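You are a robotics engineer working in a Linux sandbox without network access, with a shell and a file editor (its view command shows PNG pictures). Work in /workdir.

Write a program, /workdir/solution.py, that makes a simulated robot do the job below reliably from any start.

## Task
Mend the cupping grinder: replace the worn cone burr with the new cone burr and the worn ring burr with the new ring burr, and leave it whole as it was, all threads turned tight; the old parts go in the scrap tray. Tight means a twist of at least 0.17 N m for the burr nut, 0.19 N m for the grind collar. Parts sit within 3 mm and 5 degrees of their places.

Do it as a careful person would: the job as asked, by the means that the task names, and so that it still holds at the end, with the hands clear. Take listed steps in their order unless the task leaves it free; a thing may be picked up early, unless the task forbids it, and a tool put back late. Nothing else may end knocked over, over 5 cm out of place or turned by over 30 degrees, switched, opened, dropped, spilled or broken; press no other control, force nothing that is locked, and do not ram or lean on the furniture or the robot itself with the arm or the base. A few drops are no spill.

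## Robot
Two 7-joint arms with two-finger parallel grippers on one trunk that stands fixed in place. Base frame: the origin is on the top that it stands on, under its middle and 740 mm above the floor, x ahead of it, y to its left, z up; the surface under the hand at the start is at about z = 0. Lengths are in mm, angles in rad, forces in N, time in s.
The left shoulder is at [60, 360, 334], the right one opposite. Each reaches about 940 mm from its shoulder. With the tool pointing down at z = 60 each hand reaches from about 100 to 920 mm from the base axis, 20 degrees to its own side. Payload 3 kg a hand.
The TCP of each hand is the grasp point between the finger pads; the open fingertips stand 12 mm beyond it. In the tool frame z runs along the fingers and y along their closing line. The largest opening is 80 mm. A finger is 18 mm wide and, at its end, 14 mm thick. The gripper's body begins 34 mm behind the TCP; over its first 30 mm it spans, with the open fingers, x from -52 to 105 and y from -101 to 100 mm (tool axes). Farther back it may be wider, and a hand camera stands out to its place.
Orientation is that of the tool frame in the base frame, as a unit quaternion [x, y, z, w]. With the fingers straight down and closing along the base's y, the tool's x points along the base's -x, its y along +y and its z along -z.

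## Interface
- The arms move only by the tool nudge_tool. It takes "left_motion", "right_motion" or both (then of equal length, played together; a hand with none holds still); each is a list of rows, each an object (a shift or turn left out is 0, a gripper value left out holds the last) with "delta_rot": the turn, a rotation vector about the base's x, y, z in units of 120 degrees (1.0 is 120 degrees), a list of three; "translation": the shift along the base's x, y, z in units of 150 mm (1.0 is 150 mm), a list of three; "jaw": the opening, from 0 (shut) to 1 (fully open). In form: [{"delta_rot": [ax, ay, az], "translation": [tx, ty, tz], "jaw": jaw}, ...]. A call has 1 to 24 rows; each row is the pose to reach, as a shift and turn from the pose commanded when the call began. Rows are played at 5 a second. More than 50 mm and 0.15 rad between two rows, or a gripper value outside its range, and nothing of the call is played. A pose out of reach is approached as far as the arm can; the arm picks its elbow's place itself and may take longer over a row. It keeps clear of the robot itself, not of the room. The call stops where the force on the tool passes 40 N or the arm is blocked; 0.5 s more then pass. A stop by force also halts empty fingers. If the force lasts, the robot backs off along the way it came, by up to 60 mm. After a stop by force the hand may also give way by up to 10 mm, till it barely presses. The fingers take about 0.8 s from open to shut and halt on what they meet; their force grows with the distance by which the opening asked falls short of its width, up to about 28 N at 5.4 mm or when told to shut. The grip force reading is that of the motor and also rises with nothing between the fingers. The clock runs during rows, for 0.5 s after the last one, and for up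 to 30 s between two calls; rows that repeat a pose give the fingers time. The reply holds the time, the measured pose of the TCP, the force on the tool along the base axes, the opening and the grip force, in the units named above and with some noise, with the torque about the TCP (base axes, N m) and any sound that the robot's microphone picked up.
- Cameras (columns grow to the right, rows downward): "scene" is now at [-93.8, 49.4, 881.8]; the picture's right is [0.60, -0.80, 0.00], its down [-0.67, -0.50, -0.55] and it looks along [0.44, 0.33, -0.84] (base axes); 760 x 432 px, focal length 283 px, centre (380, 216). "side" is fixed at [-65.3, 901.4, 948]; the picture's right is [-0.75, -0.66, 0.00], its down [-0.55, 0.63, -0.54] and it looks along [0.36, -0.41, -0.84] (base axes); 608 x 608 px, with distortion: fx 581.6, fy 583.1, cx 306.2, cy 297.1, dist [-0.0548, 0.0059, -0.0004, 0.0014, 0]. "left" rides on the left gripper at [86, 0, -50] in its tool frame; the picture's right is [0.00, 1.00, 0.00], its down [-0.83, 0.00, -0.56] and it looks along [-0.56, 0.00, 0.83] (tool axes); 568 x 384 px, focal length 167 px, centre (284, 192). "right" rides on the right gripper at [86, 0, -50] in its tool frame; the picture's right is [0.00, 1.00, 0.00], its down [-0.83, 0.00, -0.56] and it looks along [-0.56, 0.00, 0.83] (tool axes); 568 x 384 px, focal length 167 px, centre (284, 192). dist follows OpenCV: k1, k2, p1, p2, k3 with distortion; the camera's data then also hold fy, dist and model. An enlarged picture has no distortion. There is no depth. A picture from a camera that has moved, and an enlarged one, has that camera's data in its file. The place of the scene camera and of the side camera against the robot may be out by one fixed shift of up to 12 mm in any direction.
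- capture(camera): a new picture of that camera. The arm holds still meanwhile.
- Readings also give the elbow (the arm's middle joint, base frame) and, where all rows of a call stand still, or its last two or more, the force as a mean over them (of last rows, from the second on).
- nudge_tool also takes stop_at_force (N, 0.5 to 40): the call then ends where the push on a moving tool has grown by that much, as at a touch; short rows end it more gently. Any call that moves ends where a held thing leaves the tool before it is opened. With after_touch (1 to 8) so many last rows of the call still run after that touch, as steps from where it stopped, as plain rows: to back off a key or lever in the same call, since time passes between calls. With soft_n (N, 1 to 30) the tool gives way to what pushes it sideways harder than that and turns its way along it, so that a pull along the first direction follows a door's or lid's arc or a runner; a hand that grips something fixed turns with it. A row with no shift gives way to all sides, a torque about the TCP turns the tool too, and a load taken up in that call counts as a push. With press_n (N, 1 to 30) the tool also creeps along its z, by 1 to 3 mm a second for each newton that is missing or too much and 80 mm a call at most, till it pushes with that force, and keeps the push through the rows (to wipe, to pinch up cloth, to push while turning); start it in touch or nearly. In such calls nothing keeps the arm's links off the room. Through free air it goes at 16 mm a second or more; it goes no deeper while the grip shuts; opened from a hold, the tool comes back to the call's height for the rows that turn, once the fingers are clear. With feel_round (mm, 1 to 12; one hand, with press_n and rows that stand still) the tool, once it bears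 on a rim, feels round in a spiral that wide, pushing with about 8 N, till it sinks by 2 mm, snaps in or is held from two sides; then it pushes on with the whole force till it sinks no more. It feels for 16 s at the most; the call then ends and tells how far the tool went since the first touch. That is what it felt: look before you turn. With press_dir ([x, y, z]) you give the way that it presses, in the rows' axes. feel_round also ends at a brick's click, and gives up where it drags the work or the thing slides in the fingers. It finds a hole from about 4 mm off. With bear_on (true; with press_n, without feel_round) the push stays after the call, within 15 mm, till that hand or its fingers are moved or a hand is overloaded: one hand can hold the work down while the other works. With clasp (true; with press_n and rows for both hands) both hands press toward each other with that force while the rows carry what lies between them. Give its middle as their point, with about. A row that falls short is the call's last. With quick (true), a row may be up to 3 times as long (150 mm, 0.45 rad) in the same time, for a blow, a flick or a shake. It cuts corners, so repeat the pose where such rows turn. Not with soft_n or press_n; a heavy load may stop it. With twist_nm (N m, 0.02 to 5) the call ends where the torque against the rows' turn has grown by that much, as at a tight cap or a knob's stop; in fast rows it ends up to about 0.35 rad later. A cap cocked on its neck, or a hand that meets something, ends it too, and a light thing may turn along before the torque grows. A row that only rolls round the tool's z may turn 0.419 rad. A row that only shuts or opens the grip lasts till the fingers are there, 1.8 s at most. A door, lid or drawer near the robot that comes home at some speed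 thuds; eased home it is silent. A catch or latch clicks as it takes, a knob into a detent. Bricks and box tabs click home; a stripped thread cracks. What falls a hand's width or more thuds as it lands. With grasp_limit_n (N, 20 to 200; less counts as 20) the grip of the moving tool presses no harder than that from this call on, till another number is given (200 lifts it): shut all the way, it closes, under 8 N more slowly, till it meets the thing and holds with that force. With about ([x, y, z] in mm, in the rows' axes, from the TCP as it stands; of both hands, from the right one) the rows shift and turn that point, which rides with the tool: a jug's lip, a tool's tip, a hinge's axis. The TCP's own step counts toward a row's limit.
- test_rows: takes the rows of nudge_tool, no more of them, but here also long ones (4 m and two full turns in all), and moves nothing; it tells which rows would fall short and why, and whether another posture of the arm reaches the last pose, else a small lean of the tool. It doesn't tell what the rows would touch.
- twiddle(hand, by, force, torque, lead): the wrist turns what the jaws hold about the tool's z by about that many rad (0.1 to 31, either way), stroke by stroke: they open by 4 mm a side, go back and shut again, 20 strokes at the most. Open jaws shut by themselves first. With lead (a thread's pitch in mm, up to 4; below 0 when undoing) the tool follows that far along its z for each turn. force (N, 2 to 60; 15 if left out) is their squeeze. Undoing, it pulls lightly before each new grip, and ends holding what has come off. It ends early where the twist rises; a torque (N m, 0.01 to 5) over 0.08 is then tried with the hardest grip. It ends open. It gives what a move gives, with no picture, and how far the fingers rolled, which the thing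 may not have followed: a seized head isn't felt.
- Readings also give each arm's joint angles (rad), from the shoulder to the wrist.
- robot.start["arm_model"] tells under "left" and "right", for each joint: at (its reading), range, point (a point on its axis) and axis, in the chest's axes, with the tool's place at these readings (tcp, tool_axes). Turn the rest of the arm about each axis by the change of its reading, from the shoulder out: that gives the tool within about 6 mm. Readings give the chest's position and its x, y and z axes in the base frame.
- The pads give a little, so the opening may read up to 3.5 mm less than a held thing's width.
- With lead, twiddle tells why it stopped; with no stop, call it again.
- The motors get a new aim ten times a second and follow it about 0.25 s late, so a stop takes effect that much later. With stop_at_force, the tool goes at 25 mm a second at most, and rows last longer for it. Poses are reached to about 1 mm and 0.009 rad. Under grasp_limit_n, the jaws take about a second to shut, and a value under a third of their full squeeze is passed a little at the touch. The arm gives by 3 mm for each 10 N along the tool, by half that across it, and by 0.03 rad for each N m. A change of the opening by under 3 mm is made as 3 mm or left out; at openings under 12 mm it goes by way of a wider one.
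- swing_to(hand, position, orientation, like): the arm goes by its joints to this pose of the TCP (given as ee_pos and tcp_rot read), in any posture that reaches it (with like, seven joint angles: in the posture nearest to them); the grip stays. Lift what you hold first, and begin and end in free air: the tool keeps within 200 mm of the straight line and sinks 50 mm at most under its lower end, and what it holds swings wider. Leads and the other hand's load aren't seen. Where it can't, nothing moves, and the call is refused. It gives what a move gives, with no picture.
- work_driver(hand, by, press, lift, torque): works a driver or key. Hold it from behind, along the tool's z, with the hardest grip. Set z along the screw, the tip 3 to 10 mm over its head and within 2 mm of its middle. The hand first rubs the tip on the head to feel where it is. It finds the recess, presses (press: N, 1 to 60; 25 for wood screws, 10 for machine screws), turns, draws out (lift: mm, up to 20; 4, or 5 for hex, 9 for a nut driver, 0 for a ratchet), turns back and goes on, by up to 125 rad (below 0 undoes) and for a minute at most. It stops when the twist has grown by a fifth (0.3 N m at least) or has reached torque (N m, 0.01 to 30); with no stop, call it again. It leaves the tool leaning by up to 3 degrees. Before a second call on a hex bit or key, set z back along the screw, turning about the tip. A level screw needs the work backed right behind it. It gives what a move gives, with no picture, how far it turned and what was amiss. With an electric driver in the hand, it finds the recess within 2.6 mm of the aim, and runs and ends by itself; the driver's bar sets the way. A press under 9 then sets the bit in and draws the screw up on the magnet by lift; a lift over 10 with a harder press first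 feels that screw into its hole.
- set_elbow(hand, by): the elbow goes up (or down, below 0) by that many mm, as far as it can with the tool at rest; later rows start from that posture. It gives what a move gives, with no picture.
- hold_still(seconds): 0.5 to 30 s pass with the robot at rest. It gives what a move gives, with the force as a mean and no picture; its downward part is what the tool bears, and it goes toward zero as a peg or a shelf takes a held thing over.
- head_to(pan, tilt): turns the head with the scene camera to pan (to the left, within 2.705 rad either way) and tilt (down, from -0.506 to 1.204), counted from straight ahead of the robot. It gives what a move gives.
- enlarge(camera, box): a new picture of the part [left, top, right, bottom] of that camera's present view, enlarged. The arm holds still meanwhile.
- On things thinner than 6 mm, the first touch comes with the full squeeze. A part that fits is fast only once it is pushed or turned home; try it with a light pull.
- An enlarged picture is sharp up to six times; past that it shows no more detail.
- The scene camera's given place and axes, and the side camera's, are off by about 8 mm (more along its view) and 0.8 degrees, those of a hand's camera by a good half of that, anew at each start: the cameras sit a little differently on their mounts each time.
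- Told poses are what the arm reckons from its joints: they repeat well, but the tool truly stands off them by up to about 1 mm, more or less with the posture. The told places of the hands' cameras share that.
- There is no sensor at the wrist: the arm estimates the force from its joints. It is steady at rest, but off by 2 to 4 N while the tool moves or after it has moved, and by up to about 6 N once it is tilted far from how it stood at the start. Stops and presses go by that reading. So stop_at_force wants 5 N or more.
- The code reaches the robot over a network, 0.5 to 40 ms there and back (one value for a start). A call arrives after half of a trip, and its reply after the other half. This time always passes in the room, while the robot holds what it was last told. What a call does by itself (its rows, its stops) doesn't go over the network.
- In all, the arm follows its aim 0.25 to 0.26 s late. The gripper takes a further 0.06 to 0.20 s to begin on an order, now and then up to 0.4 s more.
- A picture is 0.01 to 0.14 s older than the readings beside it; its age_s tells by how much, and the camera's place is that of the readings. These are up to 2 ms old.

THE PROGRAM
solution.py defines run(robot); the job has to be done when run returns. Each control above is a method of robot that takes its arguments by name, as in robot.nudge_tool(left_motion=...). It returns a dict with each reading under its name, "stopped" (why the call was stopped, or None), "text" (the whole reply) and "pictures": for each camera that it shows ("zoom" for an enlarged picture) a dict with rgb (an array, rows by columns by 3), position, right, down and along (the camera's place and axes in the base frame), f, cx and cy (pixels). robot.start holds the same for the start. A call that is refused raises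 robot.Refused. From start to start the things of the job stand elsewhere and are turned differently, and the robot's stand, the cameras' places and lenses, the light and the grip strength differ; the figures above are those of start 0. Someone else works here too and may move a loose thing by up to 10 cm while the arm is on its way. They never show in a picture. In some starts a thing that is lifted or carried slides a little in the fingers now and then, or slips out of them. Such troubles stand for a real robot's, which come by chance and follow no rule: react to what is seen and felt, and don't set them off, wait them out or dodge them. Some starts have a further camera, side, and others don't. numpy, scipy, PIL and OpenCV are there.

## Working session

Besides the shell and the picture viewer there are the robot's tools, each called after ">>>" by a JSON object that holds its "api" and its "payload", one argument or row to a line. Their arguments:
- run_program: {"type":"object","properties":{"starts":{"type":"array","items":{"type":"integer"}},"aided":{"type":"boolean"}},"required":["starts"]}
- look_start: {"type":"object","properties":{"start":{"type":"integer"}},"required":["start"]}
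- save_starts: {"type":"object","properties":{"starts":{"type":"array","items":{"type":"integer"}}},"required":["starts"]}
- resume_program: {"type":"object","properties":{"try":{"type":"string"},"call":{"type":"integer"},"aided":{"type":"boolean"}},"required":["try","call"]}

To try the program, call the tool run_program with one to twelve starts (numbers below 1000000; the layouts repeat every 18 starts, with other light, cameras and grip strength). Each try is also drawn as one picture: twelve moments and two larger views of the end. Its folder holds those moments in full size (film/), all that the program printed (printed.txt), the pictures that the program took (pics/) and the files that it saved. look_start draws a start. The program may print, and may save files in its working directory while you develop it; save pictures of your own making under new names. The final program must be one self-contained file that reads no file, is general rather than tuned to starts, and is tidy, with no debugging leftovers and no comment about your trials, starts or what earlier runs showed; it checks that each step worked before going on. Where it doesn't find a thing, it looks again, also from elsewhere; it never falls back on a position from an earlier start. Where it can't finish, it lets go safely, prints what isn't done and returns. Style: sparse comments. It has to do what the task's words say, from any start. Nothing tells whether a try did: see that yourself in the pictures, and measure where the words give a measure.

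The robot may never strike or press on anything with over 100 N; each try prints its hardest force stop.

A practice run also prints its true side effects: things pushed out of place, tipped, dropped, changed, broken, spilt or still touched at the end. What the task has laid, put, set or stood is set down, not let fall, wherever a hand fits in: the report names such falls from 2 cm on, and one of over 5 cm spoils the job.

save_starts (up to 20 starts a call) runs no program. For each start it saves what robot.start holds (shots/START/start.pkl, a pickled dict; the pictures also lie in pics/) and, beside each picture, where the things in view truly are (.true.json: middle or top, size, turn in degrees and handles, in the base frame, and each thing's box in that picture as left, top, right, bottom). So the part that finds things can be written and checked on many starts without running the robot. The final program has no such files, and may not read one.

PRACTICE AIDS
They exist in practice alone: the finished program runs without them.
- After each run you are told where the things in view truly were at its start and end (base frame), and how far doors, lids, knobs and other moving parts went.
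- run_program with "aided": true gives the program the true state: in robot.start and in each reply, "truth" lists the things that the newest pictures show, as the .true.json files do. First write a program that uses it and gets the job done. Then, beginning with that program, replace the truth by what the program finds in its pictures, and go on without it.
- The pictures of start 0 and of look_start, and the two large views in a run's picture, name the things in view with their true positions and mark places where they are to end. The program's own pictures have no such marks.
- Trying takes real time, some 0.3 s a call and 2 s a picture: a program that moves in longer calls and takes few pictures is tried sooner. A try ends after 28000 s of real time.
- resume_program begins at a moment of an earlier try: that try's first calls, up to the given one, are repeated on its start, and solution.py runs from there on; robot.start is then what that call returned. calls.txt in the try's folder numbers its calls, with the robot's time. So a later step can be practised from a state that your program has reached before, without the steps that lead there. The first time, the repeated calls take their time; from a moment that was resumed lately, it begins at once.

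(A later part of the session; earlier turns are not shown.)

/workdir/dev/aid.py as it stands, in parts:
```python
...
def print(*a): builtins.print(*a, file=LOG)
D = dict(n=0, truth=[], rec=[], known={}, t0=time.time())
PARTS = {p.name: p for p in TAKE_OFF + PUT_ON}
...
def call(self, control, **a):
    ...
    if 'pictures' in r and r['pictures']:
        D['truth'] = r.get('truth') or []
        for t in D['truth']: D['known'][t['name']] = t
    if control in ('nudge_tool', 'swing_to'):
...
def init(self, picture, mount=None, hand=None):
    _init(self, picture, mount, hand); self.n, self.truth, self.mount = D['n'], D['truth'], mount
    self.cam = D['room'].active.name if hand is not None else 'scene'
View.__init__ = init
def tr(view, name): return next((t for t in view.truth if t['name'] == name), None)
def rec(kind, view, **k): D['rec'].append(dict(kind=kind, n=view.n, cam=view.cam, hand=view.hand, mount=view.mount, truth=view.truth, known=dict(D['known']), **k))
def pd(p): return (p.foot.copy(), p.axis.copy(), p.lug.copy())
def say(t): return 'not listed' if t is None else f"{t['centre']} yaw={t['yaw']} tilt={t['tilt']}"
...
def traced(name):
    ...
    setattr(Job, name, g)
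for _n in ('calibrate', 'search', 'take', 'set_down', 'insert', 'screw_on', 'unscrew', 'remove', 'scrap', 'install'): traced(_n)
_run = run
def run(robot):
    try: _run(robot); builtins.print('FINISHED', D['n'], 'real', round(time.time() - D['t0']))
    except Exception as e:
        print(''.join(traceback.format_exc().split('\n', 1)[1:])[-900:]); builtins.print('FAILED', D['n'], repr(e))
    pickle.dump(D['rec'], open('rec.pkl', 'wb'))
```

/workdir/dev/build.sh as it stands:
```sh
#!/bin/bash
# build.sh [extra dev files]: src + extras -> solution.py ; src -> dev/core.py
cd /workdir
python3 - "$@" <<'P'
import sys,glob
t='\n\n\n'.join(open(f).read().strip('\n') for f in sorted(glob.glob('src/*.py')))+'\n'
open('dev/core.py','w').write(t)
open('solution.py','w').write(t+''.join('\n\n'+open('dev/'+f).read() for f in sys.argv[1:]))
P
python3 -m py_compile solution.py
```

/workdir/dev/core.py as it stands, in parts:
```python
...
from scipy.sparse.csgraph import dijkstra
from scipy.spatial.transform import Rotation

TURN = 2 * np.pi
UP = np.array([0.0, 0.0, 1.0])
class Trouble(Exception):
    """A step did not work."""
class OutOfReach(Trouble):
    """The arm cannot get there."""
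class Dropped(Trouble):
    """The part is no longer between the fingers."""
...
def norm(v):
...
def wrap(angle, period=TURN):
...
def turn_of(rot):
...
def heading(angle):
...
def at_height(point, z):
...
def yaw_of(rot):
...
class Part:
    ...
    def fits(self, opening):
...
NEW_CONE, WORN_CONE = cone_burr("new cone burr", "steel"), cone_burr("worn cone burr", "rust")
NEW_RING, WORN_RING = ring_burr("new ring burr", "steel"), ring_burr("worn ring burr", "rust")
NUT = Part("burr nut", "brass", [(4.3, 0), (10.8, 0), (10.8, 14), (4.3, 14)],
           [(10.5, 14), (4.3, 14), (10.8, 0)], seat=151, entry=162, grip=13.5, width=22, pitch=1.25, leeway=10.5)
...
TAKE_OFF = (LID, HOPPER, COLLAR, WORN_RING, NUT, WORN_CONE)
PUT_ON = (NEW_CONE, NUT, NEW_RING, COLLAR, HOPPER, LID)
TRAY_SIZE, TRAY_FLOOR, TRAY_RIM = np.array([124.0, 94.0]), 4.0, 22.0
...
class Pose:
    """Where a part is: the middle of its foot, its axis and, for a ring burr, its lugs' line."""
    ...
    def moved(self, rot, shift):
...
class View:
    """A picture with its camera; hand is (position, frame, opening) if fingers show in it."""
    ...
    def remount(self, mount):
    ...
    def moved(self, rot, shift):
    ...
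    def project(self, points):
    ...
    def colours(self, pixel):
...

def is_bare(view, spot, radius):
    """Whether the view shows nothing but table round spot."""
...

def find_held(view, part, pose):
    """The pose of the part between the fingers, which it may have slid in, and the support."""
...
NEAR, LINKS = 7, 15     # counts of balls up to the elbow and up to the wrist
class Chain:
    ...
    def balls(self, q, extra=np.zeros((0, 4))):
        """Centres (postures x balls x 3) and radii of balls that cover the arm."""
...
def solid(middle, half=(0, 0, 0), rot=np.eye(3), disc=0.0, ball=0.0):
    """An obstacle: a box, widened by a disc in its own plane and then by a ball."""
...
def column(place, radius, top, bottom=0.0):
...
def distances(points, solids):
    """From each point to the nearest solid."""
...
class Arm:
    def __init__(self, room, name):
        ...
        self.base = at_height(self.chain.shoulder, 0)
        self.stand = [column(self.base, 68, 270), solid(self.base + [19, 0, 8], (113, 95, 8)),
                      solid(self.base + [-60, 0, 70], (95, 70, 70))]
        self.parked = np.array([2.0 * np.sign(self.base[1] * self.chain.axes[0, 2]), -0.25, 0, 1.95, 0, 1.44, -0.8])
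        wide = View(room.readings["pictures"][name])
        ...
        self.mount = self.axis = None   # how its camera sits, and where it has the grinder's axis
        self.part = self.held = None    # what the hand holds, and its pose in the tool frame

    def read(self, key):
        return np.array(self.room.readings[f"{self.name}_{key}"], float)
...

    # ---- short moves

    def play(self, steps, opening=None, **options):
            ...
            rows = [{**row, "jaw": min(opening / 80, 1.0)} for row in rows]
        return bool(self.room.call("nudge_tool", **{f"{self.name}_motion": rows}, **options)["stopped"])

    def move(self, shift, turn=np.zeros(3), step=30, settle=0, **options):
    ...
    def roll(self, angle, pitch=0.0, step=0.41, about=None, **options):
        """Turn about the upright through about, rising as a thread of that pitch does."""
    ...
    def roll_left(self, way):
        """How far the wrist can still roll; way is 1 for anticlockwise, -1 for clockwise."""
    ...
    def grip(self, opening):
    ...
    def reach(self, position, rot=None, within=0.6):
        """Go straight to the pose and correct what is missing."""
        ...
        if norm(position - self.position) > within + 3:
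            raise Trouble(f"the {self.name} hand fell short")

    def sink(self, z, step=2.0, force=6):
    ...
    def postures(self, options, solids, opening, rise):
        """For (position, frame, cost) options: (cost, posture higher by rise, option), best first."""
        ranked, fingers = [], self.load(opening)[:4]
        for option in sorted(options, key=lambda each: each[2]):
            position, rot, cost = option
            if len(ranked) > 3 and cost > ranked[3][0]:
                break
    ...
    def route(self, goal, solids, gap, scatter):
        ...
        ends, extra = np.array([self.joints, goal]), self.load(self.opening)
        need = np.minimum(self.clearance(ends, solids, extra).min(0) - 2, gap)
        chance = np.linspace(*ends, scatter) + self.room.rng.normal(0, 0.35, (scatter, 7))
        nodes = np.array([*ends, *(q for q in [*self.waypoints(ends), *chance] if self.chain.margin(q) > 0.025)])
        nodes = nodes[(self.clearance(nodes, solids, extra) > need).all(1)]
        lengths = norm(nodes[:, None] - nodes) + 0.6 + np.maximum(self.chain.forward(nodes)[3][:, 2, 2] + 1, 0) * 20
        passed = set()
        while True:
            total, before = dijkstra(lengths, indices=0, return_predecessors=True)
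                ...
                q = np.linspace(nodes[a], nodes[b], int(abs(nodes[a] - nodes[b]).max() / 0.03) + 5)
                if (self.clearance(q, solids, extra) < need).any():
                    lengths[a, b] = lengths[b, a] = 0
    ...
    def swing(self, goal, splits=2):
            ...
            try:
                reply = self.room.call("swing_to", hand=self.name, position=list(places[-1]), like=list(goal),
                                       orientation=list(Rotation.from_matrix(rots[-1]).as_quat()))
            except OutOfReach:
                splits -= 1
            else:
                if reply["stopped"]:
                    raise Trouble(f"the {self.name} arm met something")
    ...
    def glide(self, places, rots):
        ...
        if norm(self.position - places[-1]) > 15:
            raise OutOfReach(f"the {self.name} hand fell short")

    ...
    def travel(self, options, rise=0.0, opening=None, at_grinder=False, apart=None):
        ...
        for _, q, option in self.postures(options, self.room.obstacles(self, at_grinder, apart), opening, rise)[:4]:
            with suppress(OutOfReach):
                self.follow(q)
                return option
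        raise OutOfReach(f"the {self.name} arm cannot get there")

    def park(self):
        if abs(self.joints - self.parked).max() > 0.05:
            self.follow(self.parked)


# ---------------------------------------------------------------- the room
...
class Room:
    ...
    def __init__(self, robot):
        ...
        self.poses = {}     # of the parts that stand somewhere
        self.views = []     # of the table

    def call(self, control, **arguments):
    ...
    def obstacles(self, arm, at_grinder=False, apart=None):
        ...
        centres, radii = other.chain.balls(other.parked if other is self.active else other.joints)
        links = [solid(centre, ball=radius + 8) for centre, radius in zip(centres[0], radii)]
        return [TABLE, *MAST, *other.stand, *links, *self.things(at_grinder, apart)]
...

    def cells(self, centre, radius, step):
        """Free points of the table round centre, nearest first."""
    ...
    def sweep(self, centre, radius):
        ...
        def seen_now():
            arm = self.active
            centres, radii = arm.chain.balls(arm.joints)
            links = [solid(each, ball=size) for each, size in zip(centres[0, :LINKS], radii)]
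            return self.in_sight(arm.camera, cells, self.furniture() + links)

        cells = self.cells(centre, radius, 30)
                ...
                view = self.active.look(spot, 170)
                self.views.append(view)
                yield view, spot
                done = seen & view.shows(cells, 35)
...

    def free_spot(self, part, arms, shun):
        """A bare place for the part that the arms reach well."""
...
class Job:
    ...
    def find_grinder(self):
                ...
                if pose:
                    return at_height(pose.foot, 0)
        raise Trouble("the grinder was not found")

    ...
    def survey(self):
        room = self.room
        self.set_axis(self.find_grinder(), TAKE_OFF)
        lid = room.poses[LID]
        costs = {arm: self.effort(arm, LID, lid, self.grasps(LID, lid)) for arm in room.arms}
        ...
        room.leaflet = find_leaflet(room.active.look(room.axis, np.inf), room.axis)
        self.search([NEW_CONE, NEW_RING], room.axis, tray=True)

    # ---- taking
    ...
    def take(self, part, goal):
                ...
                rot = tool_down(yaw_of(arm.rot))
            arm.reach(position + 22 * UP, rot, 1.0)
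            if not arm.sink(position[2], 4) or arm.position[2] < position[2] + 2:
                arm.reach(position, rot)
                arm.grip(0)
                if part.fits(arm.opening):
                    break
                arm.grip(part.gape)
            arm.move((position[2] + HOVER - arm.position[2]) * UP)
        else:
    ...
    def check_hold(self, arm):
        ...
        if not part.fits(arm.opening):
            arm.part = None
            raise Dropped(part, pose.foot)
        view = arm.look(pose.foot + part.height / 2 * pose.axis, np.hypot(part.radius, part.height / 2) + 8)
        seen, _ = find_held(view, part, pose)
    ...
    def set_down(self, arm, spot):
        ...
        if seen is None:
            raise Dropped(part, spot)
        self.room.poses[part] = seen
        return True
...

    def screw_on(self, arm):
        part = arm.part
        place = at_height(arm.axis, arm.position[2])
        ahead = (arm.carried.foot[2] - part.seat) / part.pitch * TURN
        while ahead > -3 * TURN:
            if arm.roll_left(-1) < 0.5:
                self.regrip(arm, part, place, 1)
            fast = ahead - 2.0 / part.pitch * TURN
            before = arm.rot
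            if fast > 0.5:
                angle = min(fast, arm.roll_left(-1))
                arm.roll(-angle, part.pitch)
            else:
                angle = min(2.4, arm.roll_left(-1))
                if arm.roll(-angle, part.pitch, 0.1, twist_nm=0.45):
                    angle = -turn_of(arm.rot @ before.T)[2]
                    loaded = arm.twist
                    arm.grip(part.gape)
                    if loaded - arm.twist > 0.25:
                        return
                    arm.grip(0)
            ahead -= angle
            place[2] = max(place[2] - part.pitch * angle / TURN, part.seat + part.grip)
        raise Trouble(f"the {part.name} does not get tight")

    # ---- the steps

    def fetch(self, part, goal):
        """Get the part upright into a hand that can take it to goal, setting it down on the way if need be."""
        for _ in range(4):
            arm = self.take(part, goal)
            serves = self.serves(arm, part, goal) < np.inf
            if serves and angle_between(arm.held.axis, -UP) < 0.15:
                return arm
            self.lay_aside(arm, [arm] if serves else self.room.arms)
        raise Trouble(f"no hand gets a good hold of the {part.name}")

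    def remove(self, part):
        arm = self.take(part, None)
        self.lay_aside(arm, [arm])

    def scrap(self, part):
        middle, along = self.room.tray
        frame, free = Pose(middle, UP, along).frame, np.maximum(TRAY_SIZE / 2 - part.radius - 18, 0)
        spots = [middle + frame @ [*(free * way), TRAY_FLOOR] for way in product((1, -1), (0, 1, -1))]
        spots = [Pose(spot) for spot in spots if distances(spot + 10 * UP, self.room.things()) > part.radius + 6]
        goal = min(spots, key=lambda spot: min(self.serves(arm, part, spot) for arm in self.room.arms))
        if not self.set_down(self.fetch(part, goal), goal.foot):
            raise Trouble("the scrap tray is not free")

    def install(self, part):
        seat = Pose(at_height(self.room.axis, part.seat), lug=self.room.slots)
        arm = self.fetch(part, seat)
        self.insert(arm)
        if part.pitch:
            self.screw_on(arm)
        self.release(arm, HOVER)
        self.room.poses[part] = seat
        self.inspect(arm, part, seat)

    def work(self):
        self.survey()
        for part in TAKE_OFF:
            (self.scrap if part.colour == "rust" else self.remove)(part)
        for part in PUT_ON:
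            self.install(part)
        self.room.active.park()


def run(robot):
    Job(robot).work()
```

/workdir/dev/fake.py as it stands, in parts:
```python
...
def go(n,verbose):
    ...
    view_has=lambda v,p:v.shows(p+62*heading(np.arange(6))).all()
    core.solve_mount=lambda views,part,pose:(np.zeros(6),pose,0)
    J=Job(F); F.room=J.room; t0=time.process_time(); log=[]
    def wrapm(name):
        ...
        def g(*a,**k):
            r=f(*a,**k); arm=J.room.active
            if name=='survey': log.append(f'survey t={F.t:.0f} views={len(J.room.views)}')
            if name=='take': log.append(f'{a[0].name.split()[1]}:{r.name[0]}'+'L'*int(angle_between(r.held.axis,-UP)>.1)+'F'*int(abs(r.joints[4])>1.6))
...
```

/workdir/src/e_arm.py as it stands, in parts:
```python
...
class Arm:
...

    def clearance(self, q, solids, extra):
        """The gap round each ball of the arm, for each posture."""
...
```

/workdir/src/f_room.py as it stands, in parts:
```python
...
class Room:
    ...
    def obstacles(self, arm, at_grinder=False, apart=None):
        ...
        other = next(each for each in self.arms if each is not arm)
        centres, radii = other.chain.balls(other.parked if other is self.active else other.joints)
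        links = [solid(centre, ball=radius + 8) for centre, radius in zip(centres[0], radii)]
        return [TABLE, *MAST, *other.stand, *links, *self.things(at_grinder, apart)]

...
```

```bash
cd /workdir && python3 - <<'E'
import sys; sys.path.insert(0,'dev')
from sub import *
sub('src/a_head.py',('from scipy.spatial.transform import Rotation','from scipy.spatial import KDTree\nfrom scipy.spatial.transform import Rotation'))
sub('src/e_arm.py',
('''        self.stand = [column(self.base, 68, 270), solid(self.base + [19, 0, 8], (113, 95, 8)),
                      solid(self.base + [-60, 0, 70], (95, 70, 70))]
''','''        self.stand = [column(self.base, 75, 270), column(self.base, 88, 70), solid(self.base + [-77, 0, 8], (77, 97, 8)),
                      solid(self.base + [-70, 0, 70], (75, 72, 70), ball=10)]
'''),
('''        self.part = self.held = None    # what the hand holds, and its pose in the tool frame
''','''        self.part = self.held = None    # what the hand holds, and its pose in the tool frame
        self.failed = []                # poses that it could not get to
'''),
('''    # ---- short moves
''','''    def act(self, control, **arguments):
        """Tells whether the move was stopped."""
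        stopped = self.room.call(control, **arguments)["stopped"]
        if stopped and self.part and "left the tool" in stopped:
            raise Dropped(self.part.name + " slipped")
        return bool(stopped)

    # ---- short moves
'''),
('''        return bool(self.room.call("nudge_tool", **{f"{self.name}_motion": rows}, **options)["stopped"])''',
 '''        return self.act("nudge_tool", **{f"{self.name}_motion": rows}, **options)'''),
('''            raise Trouble(f"the {self.name} hand fell short")''','''            raise OutOfReach(f"the {self.name} hand fell short")'''),
('''        ranked, fingers = [], self.load(opening)[:4]
''','''        ranked, fingers = [], self.load(opening)[:4]
        options = [(position, rot, cost + sum(3 for place, frame in self.failed if norm(place - position) < 30
                                              and norm(turn_of(frame @ rot.T)) < 0.28)) for position, rot, cost in options]
'''),
('''                reply = self.room.call("swing_to", hand=self.name, position=list(places[-1]), like=list(goal),
                                       orientation=list(Rotation.from_matrix(rots[-1]).as_quat()))
''','''                stopped = self.act("swing_to", hand=self.name, position=list(places[-1]), like=list(goal),
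                                   orientation=list(Rotation.from_matrix(rots[-1]).as_quat()))
'''),('if reply["stopped"]:','if stopped:'),
('''            with suppress(OutOfReach):
                self.follow(q)
                return option
''','''            with suppress(OutOfReach):
                self.follow(q)
                return option
            self.failed.append(option[:2])
'''),
('''        need = np.minimum(self.clearance(ends, solids, extra).min(0) - 2, gap)
''','''        need = np.minimum(self.clearance(ends, solids, extra).min(0) - 2, gap)
        lowest = np.minimum(self.chain.balls(ends, extra)[0][..., 2].min(0) - 5, 110 + gap)

        def free(q):
            return ((self.clearance(q, solids, extra) > need) & (self.chain.balls(q, extra)[0][..., 2] > lowest)).all(1)

'''),
('''        nodes = nodes[(self.clearance(nodes, solids, extra) > need).all(1)]''','''        nodes = nodes[free(nodes)]'''),
('''                if (self.clearance(q, solids, extra) < need).any():''','''                if not free(q).all():'''),
)
between('src/c_vision.py','def is_bare(view','def find_held','''def is_rough(view, cells):
    """For each point of the table, whether the view shows an edge or a pattern there."""
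    around = cells[:, None] + 7 * heading(np.arange(8) * TURN / 8)
    level = np.log(view.colours(view.project(around)) + 10)
    return ~(np.ptp(level, axis=1).max(-1) < 0.16)


''')
sub('src/f_room.py',
('        self.views = []     # of the table\n','        self.clutter = None\n'),
('ball=radius + 8)','ball=radius + 24)'),
('                self.views.append(view)\n',''),
('''    def cells(self, centre, radius, step):''','''    def links(self, arm):
        centres, radii = arm.chain.balls(arm.joints)
        return [solid(centre, ball=radius) for centre, radius in zip(centres[0], radii)]

    def cells(self, centre, radius, step):'''),
('''            arm = self.active
            centres, radii = arm.chain.balls(arm.joints)
            links = [solid(each, ball=size) for each, size in zip(centres[0, :LINKS], radii)]
            return self.in_sight(arm.camera, cells, self.furniture() + links)
''','''            return self.in_sight(self.active.camera, cells, self.furniture() + self.links(self.active)[:LINKS])
'''))
between('src/f_room.py','    def free_spot(',None,'''    def note_clutter(self, view):
        """Keep the points of the table that the view does not show to be bare."""
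        cells = self.cells(self.axis, 520, 10)
        self.clutter = KDTree(cells[~self.in_sight(view, cells, self.furniture()) | is_rough(view, cells)])

    def free_spot(self, part, arms, shun):
        """A bare place for the part that the arms reach well."""
        spots = self.cells(self.axis, 400, 20)
        solids = self.furniture() + [column(place, 30, 30) for place in shun]
        if self.tray:
            solids.append(column(self.tray[0], 45, 20))
        gap = np.min([distances(spots + z * UP, solids) for z in (8, 60)] + [self.clutter.query(spots)[0] + 15], 0) - part.radius
        cost = (np.maximum(95 - gap, 0) / 30) ** 2 + np.maximum(35 - gap, 0) + norm(spots - self.axis) / 150
        for arm in self.arms:
            away = norm(spots - arm.base)
            cost += (np.maximum(abs(away - 520) - 170 if arm in arms else 270 - away, 0) / 20) ** 2
        return spots[np.argmin(cost + np.maximum(140 - spots[:, 0], 0))]
''')
sub('src/g_job.py',
('''                    return at_height(pose.foot, 0)
''','''                    return at_height(pose.foot, 0), wide
'''),
('''        self.set_axis(self.find_grinder(), TAKE_OFF)
''','''        rough_axis, overview = self.find_grinder()
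        self.set_axis(rough_axis, TAKE_OFF)
'''),
('''        self.search([NEW_CONE, NEW_RING], room.axis, tray=True)
''','''        room.note_clutter(overview.moved(np.eye(3), room.axis - rough_axis))
        self.search([NEW_CONE, NEW_RING], room.axis, tray=True)
'''),
('''            arm.reach(position + 22 * UP, rot, 1.0)
            if not arm.sink(position[2], 4) or arm.position[2] < position[2] + 2:
                arm.reach(position, rot)
                arm.grip(0)
                if part.fits(arm.opening):
                    break
                arm.grip(part.gape)
''','''            with suppress(OutOfReach):
                arm.reach(position + 22 * UP, rot, 1.0)
                if not arm.sink(position[2], 4) or arm.position[2] < position[2] + 2:
                    arm.reach(position, rot)
                    arm.grip(0)
                    if part.fits(arm.opening):
                        break
                    arm.grip(part.gape)
            arm.failed.append((position, rot))
'''),
('''            arm.part = None
            raise Dropped(part, pose.foot)
''','''            raise Dropped(part.name + " slipped")
'''),
('            raise Dropped(part, spot)\n','            raise Dropped(part.name + " does not stand where it was put")\n'),
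)
between('src/g_job.py','    def screw_on(self, arm):','    # ---- the steps','''    def screw_on(self, arm):
        """Turn the part down its thread till it is tight."""
        part = arm.part
        place = at_height(arm.axis, arm.position[2])
        ahead, proofs = (arm.carried.foot[2] - part.seat) / part.pitch * TURN, 0
        while ahead > -4 * TURN:
            if arm.roll_left(-1) < 1.2:
                self.regrip(arm, part, place, 1)
            before = yaw_of(arm.rot)
            if part is NUT:
                proofs += ahead < 1 and self.slips(arm)
                angle = arm.roll_left(-1)
                arm.roll(-angle, part.pitch)
            elif ahead > TURN + 0.5:
                angle = min(ahead - TURN, arm.roll_left(-1))
                arm.roll(-angle, part.pitch)
            else:
                angle = min(1.2, arm.roll_left(-1))
                if arm.roll(-angle, part.pitch, 0.06, twist_nm=0.45):
                    angle = wrap(before - yaw_of(arm.rot))
                    proofs += 3 * self.resists(arm)
            if proofs >= 3:
                return
            ahead -= angle
            place[2] = max(place[2] - part.pitch * angle / TURN, part.seat + part.grip)
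        raise Trouble(f"the {part.name} does not get tight")

    @staticmethod
    def slips(arm):
        """Whether the held part is so fast that its corners force the turning fingers apart."""
        least = arm.opening
        for _ in range(6):
            arm.roll(-0.13)
            if arm.opening > least + 0.4:
                return True
            least = min(least, arm.opening)
        return False

    @staticmethod
    def resists(arm):
        """Whether the held part bears a lasting twist, as told by what goes when the fingers open."""
        loaded = arm.twist
        arm.grip(arm.part.gape)
        twist = loaded - arm.twist
        arm.grip(0)
        return twist > 0.26

''')
between('src/g_job.py','    def remove(self, part):','def run(robot)','''    def remove(self, part):
        if self.room.on_grinder(self.room.poses[part]):
            arm = self.take(part, None)
            self.lay_aside(arm, [arm])

    def scrap(self, part):
        middle, along = self.room.tray
        frame, free = Pose(middle, UP, along).frame, np.maximum(TRAY_SIZE / 2 - part.radius - 18, 0)
        if (abs((self.room.poses[part].foot - middle) @ frame) < [*TRAY_SIZE / 2, 10]).all():
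            return
        spots = [middle + frame @ [*(free * way), TRAY_FLOOR] for way in product((1, -1), (0, 1, -1))]
        spots = [Pose(spot) for spot in spots if distances(spot + 10 * UP, self.room.things()) > part.radius + 6]
        goal = min(spots, key=lambda spot: min(self.serves(arm, part, spot) for arm in self.room.arms))
        if not self.set_down(self.fetch(part, goal), goal.foot):
            raise Trouble("the scrap tray is not free")

    def install(self, part):
        seat = Pose(at_height(self.room.axis, part.seat), lug=self.room.slots)
        arm = self.fetch(part, seat)
        self.insert(arm)
        if part.pitch:
            self.screw_on(arm)
        self.release(arm, HOVER)
        self.room.poses[part] = seat
        self.inspect(arm, part, seat)

    def recover(self, part):
        """Find the part again after it has got away."""
        arm = self.room.active
        last = arm.carried.foot if arm.part else self.room.poses[part].foot
        arm.part = None
        arm.move(40 * UP, opening=80)
        self.search([part], last)

    def persist(self, step, part):
        for _ in range(5):
            try:
                return step(part)
            except Dropped:
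                self.recover(part)
        raise Trouble(f"the {part.name} keeps slipping")

    def work(self):
        self.survey()
        for part in TAKE_OFF:
            self.persist(self.scrap if part.colour == "rust" else self.remove, part)
        for part in PUT_ON:
            self.persist(self.install, part)
        self.room.active.park()


''')
sub('dev/aid.py',
("        D['truth'] = r.get('truth') or []\n","        D['truth'] = r.get('truth') or []; D['k'] = D.get('k', 0) + 1\n"),
("self.n, self.truth, self.mount = D['n'], D['truth'], mount","self.n, self.k, self.truth, self.mount = D['n'], D.get('k'), D['truth'], mount"),
("dict(kind=kind, n=view.n,","dict(kind=kind, n=view.n, k=view.k,"),
("'remove', 'scrap', 'install'): traced(_n)","'remove', 'scrap', 'install', 'recover'): traced(_n)"),
("_run = run\n",'''_persist = Job.persist
def persist(self, step, part):
    r = self.room; k = len(D.setdefault('states', []))
    D['states'].append(dict(n=D['n'], step=step.__name__, part=part.name, start={a: b for a, b in r.robot.start.items()} if not k else None, known=dict(D['known']),
        arms=[(a.mount, a.axis) for a in r.arms], active=r.active.name, room=(r.axis, r.leaflet, r.tray, r.slots, r.clutter.data), poses={p.name: pd(x) for p, x in r.poses.items()}))
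    return _persist(self, step, part)
Job.persist = persist
RESUME = None
def resumed(robot):
    S = pickle.load(open(f'/workdir/runs/{RESUME[0]}/states.pkl', 'rb')); k = [s['n'] for s in S].index(RESUME[1]); s = S[k]
    class First: start = S[0]['start']
    job = Job(First); r = job.room; r.robot = robot; D['room'] = r; D['n'] = s['n']; D['known'] = s['known']; r.call('hold_still', seconds=0.5)
    for a, (a.mount, a.axis) in zip(r.arms, s['arms']):
        if a.mount is not None: a.lens.remount(a.mount)
        if a.name == s['active']: r.active = a
    r.axis, r.leaflet, r.tray, r.slots, c = s['room']; r.clutter = KDTree(c); r.poses = {PARTS[n]: Pose(*x) for n, x in s['poses'].items()}
    steps = [(job.scrap if p.colour == 'rust' else job.remove, p) for p in TAKE_OFF] + [(job.install, p) for p in PUT_ON]
    for step, part in steps[k:RESUME[2]]: job.persist(step, part)
_slips = Job.slips; _resists = Job.resists
def watched(f):
    def g(arm):
        r = f(arm); arm.room.call('capture', camera=arm.name); print('  ', f.__name__, r, say(D['known'].get(arm.part.name))); return r
    return staticmethod(g)
Job.slips = watched(_slips); Job.resists = watched(_resists)
_run = run
'''),
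("try: _run(robot);","try: (resumed if RESUME else _run)(robot);"),
("    pickle.dump(D['rec'], open('rec.pkl', 'wb'))","    pickle.dump(D['rec'], open('rec.pkl', 'wb')); pickle.dump(D.get('states'), open('states.pkl', 'wb'))"),
("self.cam = D['room'].active.name if hand is not None else 'scene'","self.cam = D['room'].active.name if hand is not None else 'scene'"),
("print(''.join(traceback.format_exc().split('\\n', 1)[1:])[-900:])","print('TRACE', ' > '.join(f'{x.name}:{x.lineno}' for x in traceback.extract_tb(e.__traceback__)))"),
)
sub('dev/fake.py',("views={len(J.room.views)}",""),("    core.solve_mount=","    core.is_rough=lambda v,c:(c[:,1]<F.G[1]-440)\n    Job.slips=staticmethod(lambda arm:True); Job.resists=staticmethod(lambda arm:True)\n    core.solve_mount="))
E
dev/build.sh aid.py; cat > dev/t_clut.py <<'E'
import sys; sys.path.insert(0,'dev')
from v0 import *
from core import *
ims=[]
for s,G in ((34,(306,350)),(19,(306,50)),(25,(356,100)),(26,(306,50)),(29,(356,200)),(22,(356,100))):
    f=sorted(glob.glob(f'runs/015_start{s}/pics/*_scene.png'))[1]; p=load(f); v=View(p)
    t=np.arange(-520,521,10.); cells=np.array([*G,0])+np.stack(np.meshgrid(t,t,[0.]),-1).reshape(-1,3); cells=cells[(cells[:,0]>-40)&(cells[:,0]<G[0]+190)]
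    r=is_rough(v,cells); im=p['rgb'].copy()
    for u in np.int32(v.project(cells[r])+.5): cv2.circle(im,tuple(u),0,(255,0,255))
    ims.append(im[30:400,130:700])
cv2.imwrite('pics/m.png',np.vstack([np.hstack(ims[:2]),np.hstack(ims[2:4]),np.hstack(ims[4:])])[...,::-1])
E
python3 dev/t_clut.py
```

```text
(no output)
```

```bash
cd /workdir && dev/fk.sh | cut -c1-330
```

```text
0 Trouble('no hand gets a good hold of the worn ring burr') t=247 calls=200 swings=51 cpu=13 survey t=30 lid:l [456 460] hopper:r [376 260] collar:l [436 520] ring:l [476 180] ring:l [476 180] ring:l [476 180] ring:l [476 180]
1 OK t=606 calls=388 swings=77 cpu=28 survey t=59 lid:r [306 -90] hopper:r [166 50] collar:r [306 190] ring:r [ 255 -232] nut:r [366 190] cone:r [ 221 -191] cone:r nut:r ring:r collar:r hopper:r lid:r
2 OK t=629 calls=405 swings=81 cpu=32 survey t=59 lid:r [306 -90] hopper:r [166 50] collar:r [306 190] ring:r [ 301 -209] nut:r [366 190] cone:r [ 296 -157] cone:r nut:r ring:rL [366 190] ring:r collar:r hopper:r lid:r
3 OK t=603 calls=388 swings=79 cpu=29 survey t=59 lid:r [306 -90] hopper:r [166 50] collar:r [306 190] ring:r [ 284 -208] nut:r [ 386 -150] cone:r [ 301 -158] cone:r nut:r ring:r collar:r hopper:r lid:r
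4 Trouble('there is no room for the hopper lid') t=66 calls=50 swings=22 cpu=4 survey t=58 lid:r
5 Trouble('there is no room for the hopper lid') t=66 calls=50 swings=22 cpu=4 survey t=58 lid:r
6 Trouble('there is no room for the hopper lid') t=65 calls=48 swings=21 cpu=4 survey t=57 lid:l
7 OK t=612 calls=411 swings=87 cpu=30 survey t=58 lid:r [356 -40] hopper:r [216 100] collar:r [356 240] ring:l [ 212 -193] nut:l [416 240] cone:l [ 217 -245] cone:lF nut:l ring:r collar:r hopper:r lid:r
8 OK t=618 calls=398 swings=87 cpu=30 survey t=59 lid:r [306 -90] hopper:r [166 50] collar:r [306 190] ring:l [ 203 -231] nut:l [226 -90] cone:l [ 161 -266] cone:r nut:rF ring:r collar:r hopper:r lid:r
9 Trouble('there is no room for the hopper lid') t=65 calls=45 swings=21 cpu=4 survey t=57 lid:l
10 OutOfReach('the left arm cannot get there') t=302 calls=213 swings=45 cpu=19 survey t=58 lid:l [476 -60] hopper:l [216 0] collar:l [336 140] ring:l [ 338 -204] nut:l [396 140] cone:l [ 318 -156]
11 OK t=656 calls=427 swings=96 cpu=35 survey t=66 lid:r [476 140] hopper:r [356 60] collar:r [236 100] ring:r [405 -99] nut:r [256 20] cone:r [415 -47] cone:lF nut:r ring:lLF [436 320] ring:l collar:r hopper:r lid:r
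12 OK t=608 calls=391 swings=81 cpu=29 survey t=57 lid:r [ 356 -140] hopper:r [216 0] collar:r [356 140] ring:r [ 297 -230] nut:r [296 140] cone:l [ 265 -271] cone:l nut:r ring:r collar:r hopper:r lid:r
13 OK t=698 calls=451 swings=121 cpu=48 survey t=62 lid:r [296 -90] hopper:r [316 230] collar:r [236 170] ring:l [ 120 -203] nut:r [ 396 -250] cone:l [ 163 -239] cone:lF nut:r ring:rL [ 396 -250] ring:r collar:r hopper:r lid:r
14 Trouble('there is no room for the hopper lid') t=66 calls=47 swings=23 cpu=4 survey t=58 lid:r
15 Trouble('there is no room for the hopper lid') t=66 calls=51 swings=22 cpu=4 survey t=58 lid:r
16 OK t=725 calls=460 swings=115 cpu=38 survey t=62 lid:r [386 250] hopper:r [326 210] collar:r [366 110] ring:r [252 120] nut:r [166 110] cone:r [239 176] cone:lF [266 50] cone:r nut:r ring:l [266 50] ring:r collar:r hopper:r lid:r
17 OK t=598 calls=396 swings=79 cpu=31 survey t=64 lid:r [306 10] hopper:r [186 50] collar:r [406 90] ring:r [ 255 -131] nut:r [326 270] cone:r [ 236 -181] cone:r nut:r ring:r collar:r hopper:r lid:r
```

View /workdir/pics/m.png

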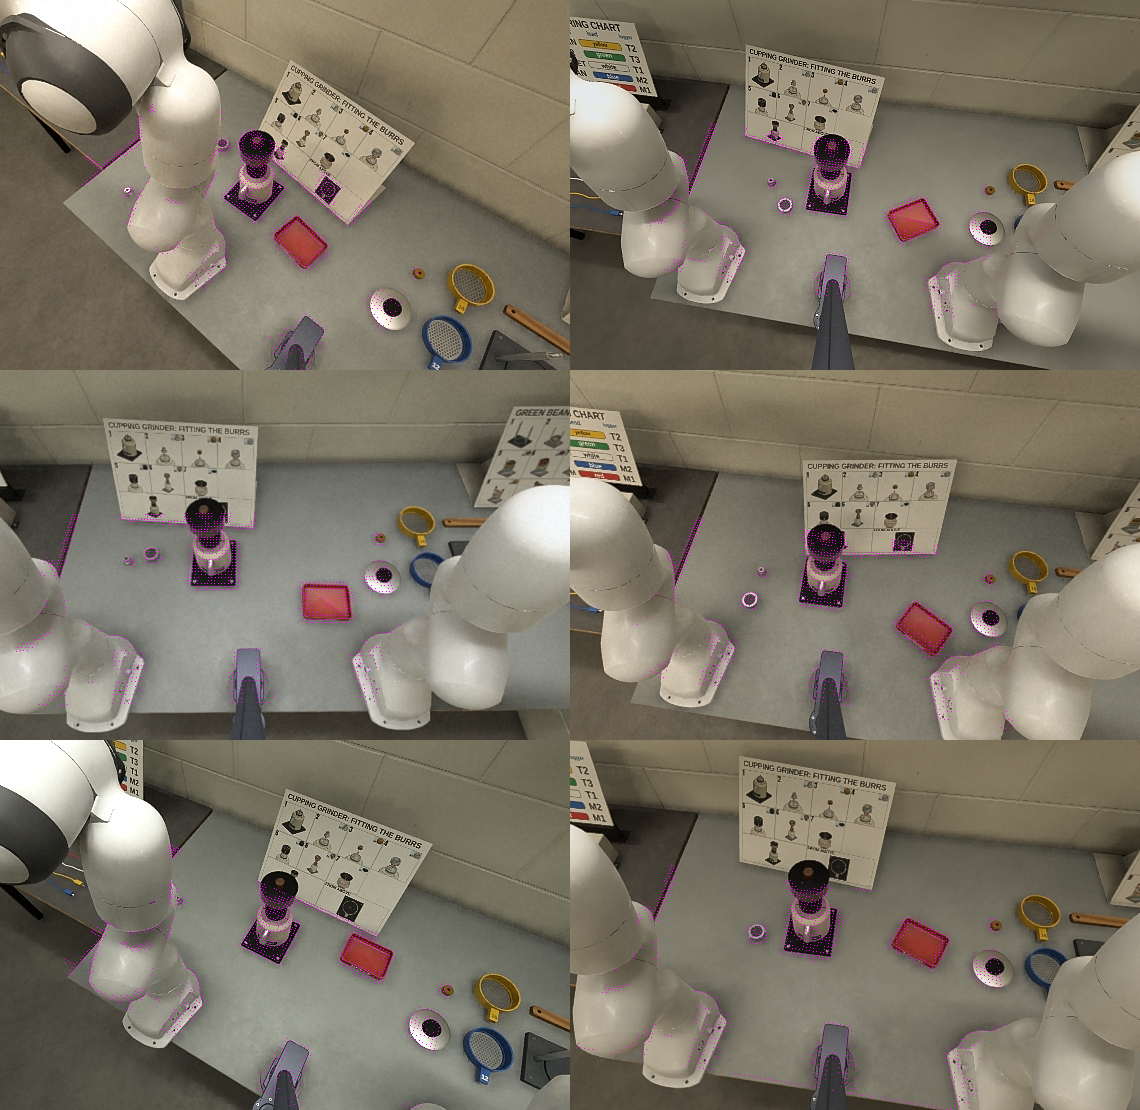

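```bash
cd /workdir/dev && cat > t_dbg.py <<'E'
import fake,core,sys
from core import *
f=Room.free_spot
def g(self,part,arms,shun):
    s=f(self,part,arms,shun); print('spot',s,[a.name for a in arms]); return s
Room.free_spot=g
h=Job.serves
def k(self,arm,part,goal):
    r=h(self,arm,part,goal); print('  serves',arm.name,part.name,goal.foot,'%.1f'%r); return r
Job.serves=k
fake.go(int(sys.argv[1]),False)
E
python3 t_dbg.py 4 | tail -n 22 | cut -c1-200; python3 t_dbg.py 0 | tail -n 12 | cut -c1-200;  python3 t_dbg.py 10 | tail -n 16 | cut -c1-200
```

```text
spot [356. 180.   0.] ['right']
  serves right hopper lid [356. 180.   0.] inf
spot [356.  20.   0.] ['right']
  serves right hopper lid [356.  20.   0.] inf
spot [296.  20.   0.] ['right']
  serves right hopper lid [296.  20.   0.] 7.0
spot [416. 180.   0.] ['right']
  serves right hopper lid [416. 180.   0.] inf
spot [296. 180.   0.] ['right']
  serves right hopper lid [296. 180.   0.] inf
spot [416.  20.   0.] ['right']
  serves right hopper lid [416.  20.   0.] 7.0
spot [456.  80.   0.] ['right']
  serves right hopper lid [456.  80.   0.] 7.7
spot [256.  60.   0.] ['right']
  serves right hopper lid [256.  60.   0.] inf
spot [256. 140.   0.] ['right']
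  serves right hopper lid [256. 140.   0.] inf
spot [476. 160.   0.] ['right']
  serves right hopper lid [476. 160.   0.] inf
4 Trouble('there is no room for the hopper lid') t=66 calls=50 swings=22 cpu=4 survey t=58  lid:r
  serves right worn ring burr [326.6 185.5   4. ] inf
  serves left worn ring burr [326.6 185.5   4. ] inf
spot [476. 180.   0.] ['left', 'right']
  serves left worn ring burr [476. 180.   0.] 0.5
  serves right worn ring burr [476. 180.   0.] 0.8
  serves left worn ring burr [326.6 185.5   4. ] inf
  serves right worn ring burr [326.6 185.5   4. ] inf
  serves left worn ring burr [326.6 185.5   4. ] inf
spot [476. 180.   0.] ['left', 'right']
  serves left worn ring burr [476. 180.   0.] 0.5
  serves right worn ring burr [476. 180.   0.] 0.8
0 Trouble('no hand gets a good hold of the worn ring burr') t=247 calls=200 swings=51 cpu=13 survey t=30  lid:l [456 460] hopper:r [376 260] collar:l [436 520] ring:l [476 180] ring:l [476 180] ring:l
  serves right worn ring burr [ 338.8 -204.7    4. ] 3.7
  serves left worn ring burr [ 338.8 -204.7    4. ] 1.7
spot [396. 140.   0.] ['left']
  serves left burr nut [396. 140.   0.] 3.8
  serves left worn cone burr [ 318.3 -156.4    4. ] 0.6
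  serves right worn cone burr [ 318.3 -156.4    4. ] 2.4
  serves left worn cone burr [ 332.1 -150.5    4. ] 2.2
  serves right worn cone burr [ 332.1 -150.5    4. ] 3.6
  serves left worn cone burr [ 304.5 -162.2    4. ] 2.3
  serves right worn cone burr [ 304.5 -162.2    4. ] 4.2
  serves left worn cone burr [ 318.3 -156.4    4. ] 0.6
  serves right worn cone burr [ 318.3 -156.4    4. ] 2.4
  serves left worn cone burr [ 318.3 -156.4    4. ] 0.6
  serves left new cone burr [356.   0. 129.] 0.1
  serves right new cone burr [356.   0. 129.] 0.4
10 OutOfReach('the left arm cannot get there') t=302 calls=213 swings=45 cpu=18 survey t=58  lid:l [476 -60] hopper:l [216   0] collar:l [336 140] ring:l [ 338 -204] nut:l [396 140] cone:l [ 318 -156]
```

```bash
cd /workdir && python3 - <<'E'
import sys; sys.path.insert(0,'dev')
from sub import *
sub('src/f_room.py',
('''    def links(self, arm):
        centres, radii = arm.chain.balls(arm.joints)
        return [solid(centre, ball=radius) for centre, radius in zip(centres[0], radii)]

''',''),
('self.links(self.active)[:LINKS]','self.active.links(self.active.joints)[:LINKS]'),
('''        centres, radii = other.chain.balls(other.parked if other is self.active else other.joints)
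        links = [solid(centre, ball=radius + 24) for centre, radius in zip(centres[0], radii)]
''','''        links = other.links(other.parked if other is self.active else other.joints, 24)
'''),
('''        self.clutter = KDTree(cells[~self.in_sight(view, cells, self.furniture()) | is_rough(view, cells)])
''','''        solids = self.things() + [each for arm in self.arms for each in arm.stand + arm.links(arm.parked)]
        self.clutter = KDTree(cells[~self.in_sight(view, cells, solids) | is_rough(view, cells)])
'''),
('Keep the points of the table that the view does not show to be bare.','Keep the points of the table that the view, taken with the arms parked, does not show to be bare.'))
sub('src/e_arm.py',('''    def clearance(self, q''','''    def links(self, q, margin=0.0):
        centres, radii = self.chain.balls(q)
        return [solid(centre, ball=radius + margin) for centre, radius in zip(centres[0], radii)]

    def clearance(self, q'''))
E
dev/build.sh aid.py; dev/fk.sh | cut -c1-330
```

```text
0 OK t=607 calls=393 swings=81 cpu=24 survey t=30 lid:l [516 100] hopper:r [216 60] collar:l [376 40] ring:l [320 230] nut:l [416 280] cone:l [328 178] cone:l nut:l ring:l collar:l hopper:l lid:l
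1 OK t=629 calls=402 swings=91 cpu=31 survey t=59 lid:r [ 446 -190] hopper:r [ 326 -110] collar:r [ 406 -330] ring:l [ 218 -201] nut:l [186 -70] cone:l [ 252 -242] cone:r nut:rF ring:r collar:r hopper:r lid:r
2 OK t=631 calls=407 swings=83 cpu=37 survey t=59 lid:r [326 270] hopper:r [ 406 -330] collar:r [146 110] ring:r [ 303 -164] nut:r [326 -70] cone:r [ 293 -216] cone:r nut:r ring:rL [266 170] ring:r collar:r hopper:r lid:r
3 OK t=621 calls=400 swings=90 cpu=32 survey t=59 lid:r [ 466 -210] hopper:r [ 406 -330] collar:r [166 -10] ring:r [ 299 -165] nut:r [326 -70] cone:r [ 282 -215] cone:r nut:r ring:r collar:r hopper:r lid:r
4 OK t=595 calls=395 swings=83 cpu=27 survey t=58 lid:r [ 536 -200] hopper:r [216 -60] collar:r [176 120] ring:r [ 351 -178] nut:r [396 -60] cone:r [ 329 -226] cone:r nut:r ring:r collar:r hopper:r lid:r
5 OK t=627 calls=416 swings=90 cpu=26 survey t=58 lid:r [296 -80] hopper:r [ 536 -160] collar:r [396 260] ring:r [ 382 -218] nut:r [196 20] cone:r [ 405 -265] cone:r nut:r ring:lLF [196 20] ring:l collar:r hopper:r lid:r
6 OK t=594 calls=386 swings=75 cpu=26 survey t=57 lid:l [396 260] hopper:l [ 356 -160] collar:l [516 360] ring:l [ 210 -180] nut:l [196 -60] cone:l [ 229 -230] cone:lF nut:l ring:l collar:l hopper:l lid:l
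7 OK t=609 calls=408 swings=84 cpu=25 survey t=58 lid:r [ 416 -140] hopper:r [216 -40] collar:r [176 120] ring:l [ 212 -193] nut:l [336 -40] cone:l [ 217 -245] cone:lF nut:l ring:r collar:r hopper:r lid:r
8 OK t=614 calls=392 swings=81 cpu=25 survey t=59 lid:r [ 306 -110] hopper:r [426 230] collar:r [146 130] ring:l [ 203 -231] nut:l [186 -70] cone:l [ 161 -266] cone:r nut:rF ring:r collar:r hopper:r lid:r
9 OK t=608 calls=390 swings=83 cpu=30 survey t=57 lid:l [356 160] hopper:l [536 260] collar:l [196 -60] ring:l [ 291 -173] nut:l [ 416 -160] cone:l [ 283 -225] cone:lF nut:l ring:l collar:l hopper:l lid:l
10 OK t=610 calls=390 swings=82 cpu=34 survey t=58 lid:l [416 380] hopper:l [196 -80] collar:l [196 40] ring:l [ 338 -204] nut:l [ 436 -140] cone:l [ 318 -156] cone:l nut:l ring:lF collar:l hopper:l lid:l
11 OK t=633 calls=419 swings=88 cpu=33 survey t=66 lid:r [236 20] hopper:r [196 140] collar:r [356 60] ring:r [407 -54] nut:r [ 276 -100] cone:r [ 412 -106] cone:lF nut:l ring:lLF [416 400] ring:l collar:r hopper:r lid:r
12 OK t=612 calls=391 swings=80 cpu=30 survey t=57 lid:r [316 160] hopper:r [196 80] collar:r [ 376 -140] ring:r [ 297 -230] nut:r [ 416 -360] cone:l [ 265 -271] cone:l nut:r ring:r collar:r hopper:r lid:r
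13 OK t=705 calls=450 swings=119 cpu=46 survey t=62 lid:r [ 416 -290] hopper:r [256 190] collar:r [276 -90] ring:l [ 120 -203] nut:r [296 290] cone:l [ 163 -239] cone:lF nut:r ring:rL [316 310] ring:r collar:r hopper:r lid:r
14 OK t=609 calls=390 swings=82 cpu=25 survey t=58 lid:r [196 -50] hopper:r [416 210] collar:r [176 110] ring:l [ 369 -244] nut:l [536 290] cone:l [ 337 -203] cone:lF nut:l ring:lF collar:lF hopper:l lid:l
15 OK t=635 calls=415 swings=88 cpu=31 survey t=58 lid:r [356 260] hopper:r [216 -40] collar:r [396 -60] ring:r [ 284 -221] nut:r [176 120] cone:r [ 292 -169] cone:r nut:r ring:lLF [516 320] ring:l collar:l hopper:l lid:lF
16 OK t=729 calls=461 swings=116 cpu=34 survey t=62 lid:r [326 -10] hopper:r [186 10] collar:r [446 -10] ring:r [253 166] nut:r [346 230] cone:r [243 114] cone:lF [346 130] cone:r nut:r ring:l [346 230] ring:r collar:r hopper:r lid:r
17 OK t=613 calls=402 swings=85 cpu=29 survey t=64 lid:r [306 -10] hopper:r [ 386 -210] collar:r [186 30] ring:r [ 255 -131] nut:r [326 270] cone:r [ 236 -181] cone:r nut:r ring:r collar:r hopper:r lid:r
```

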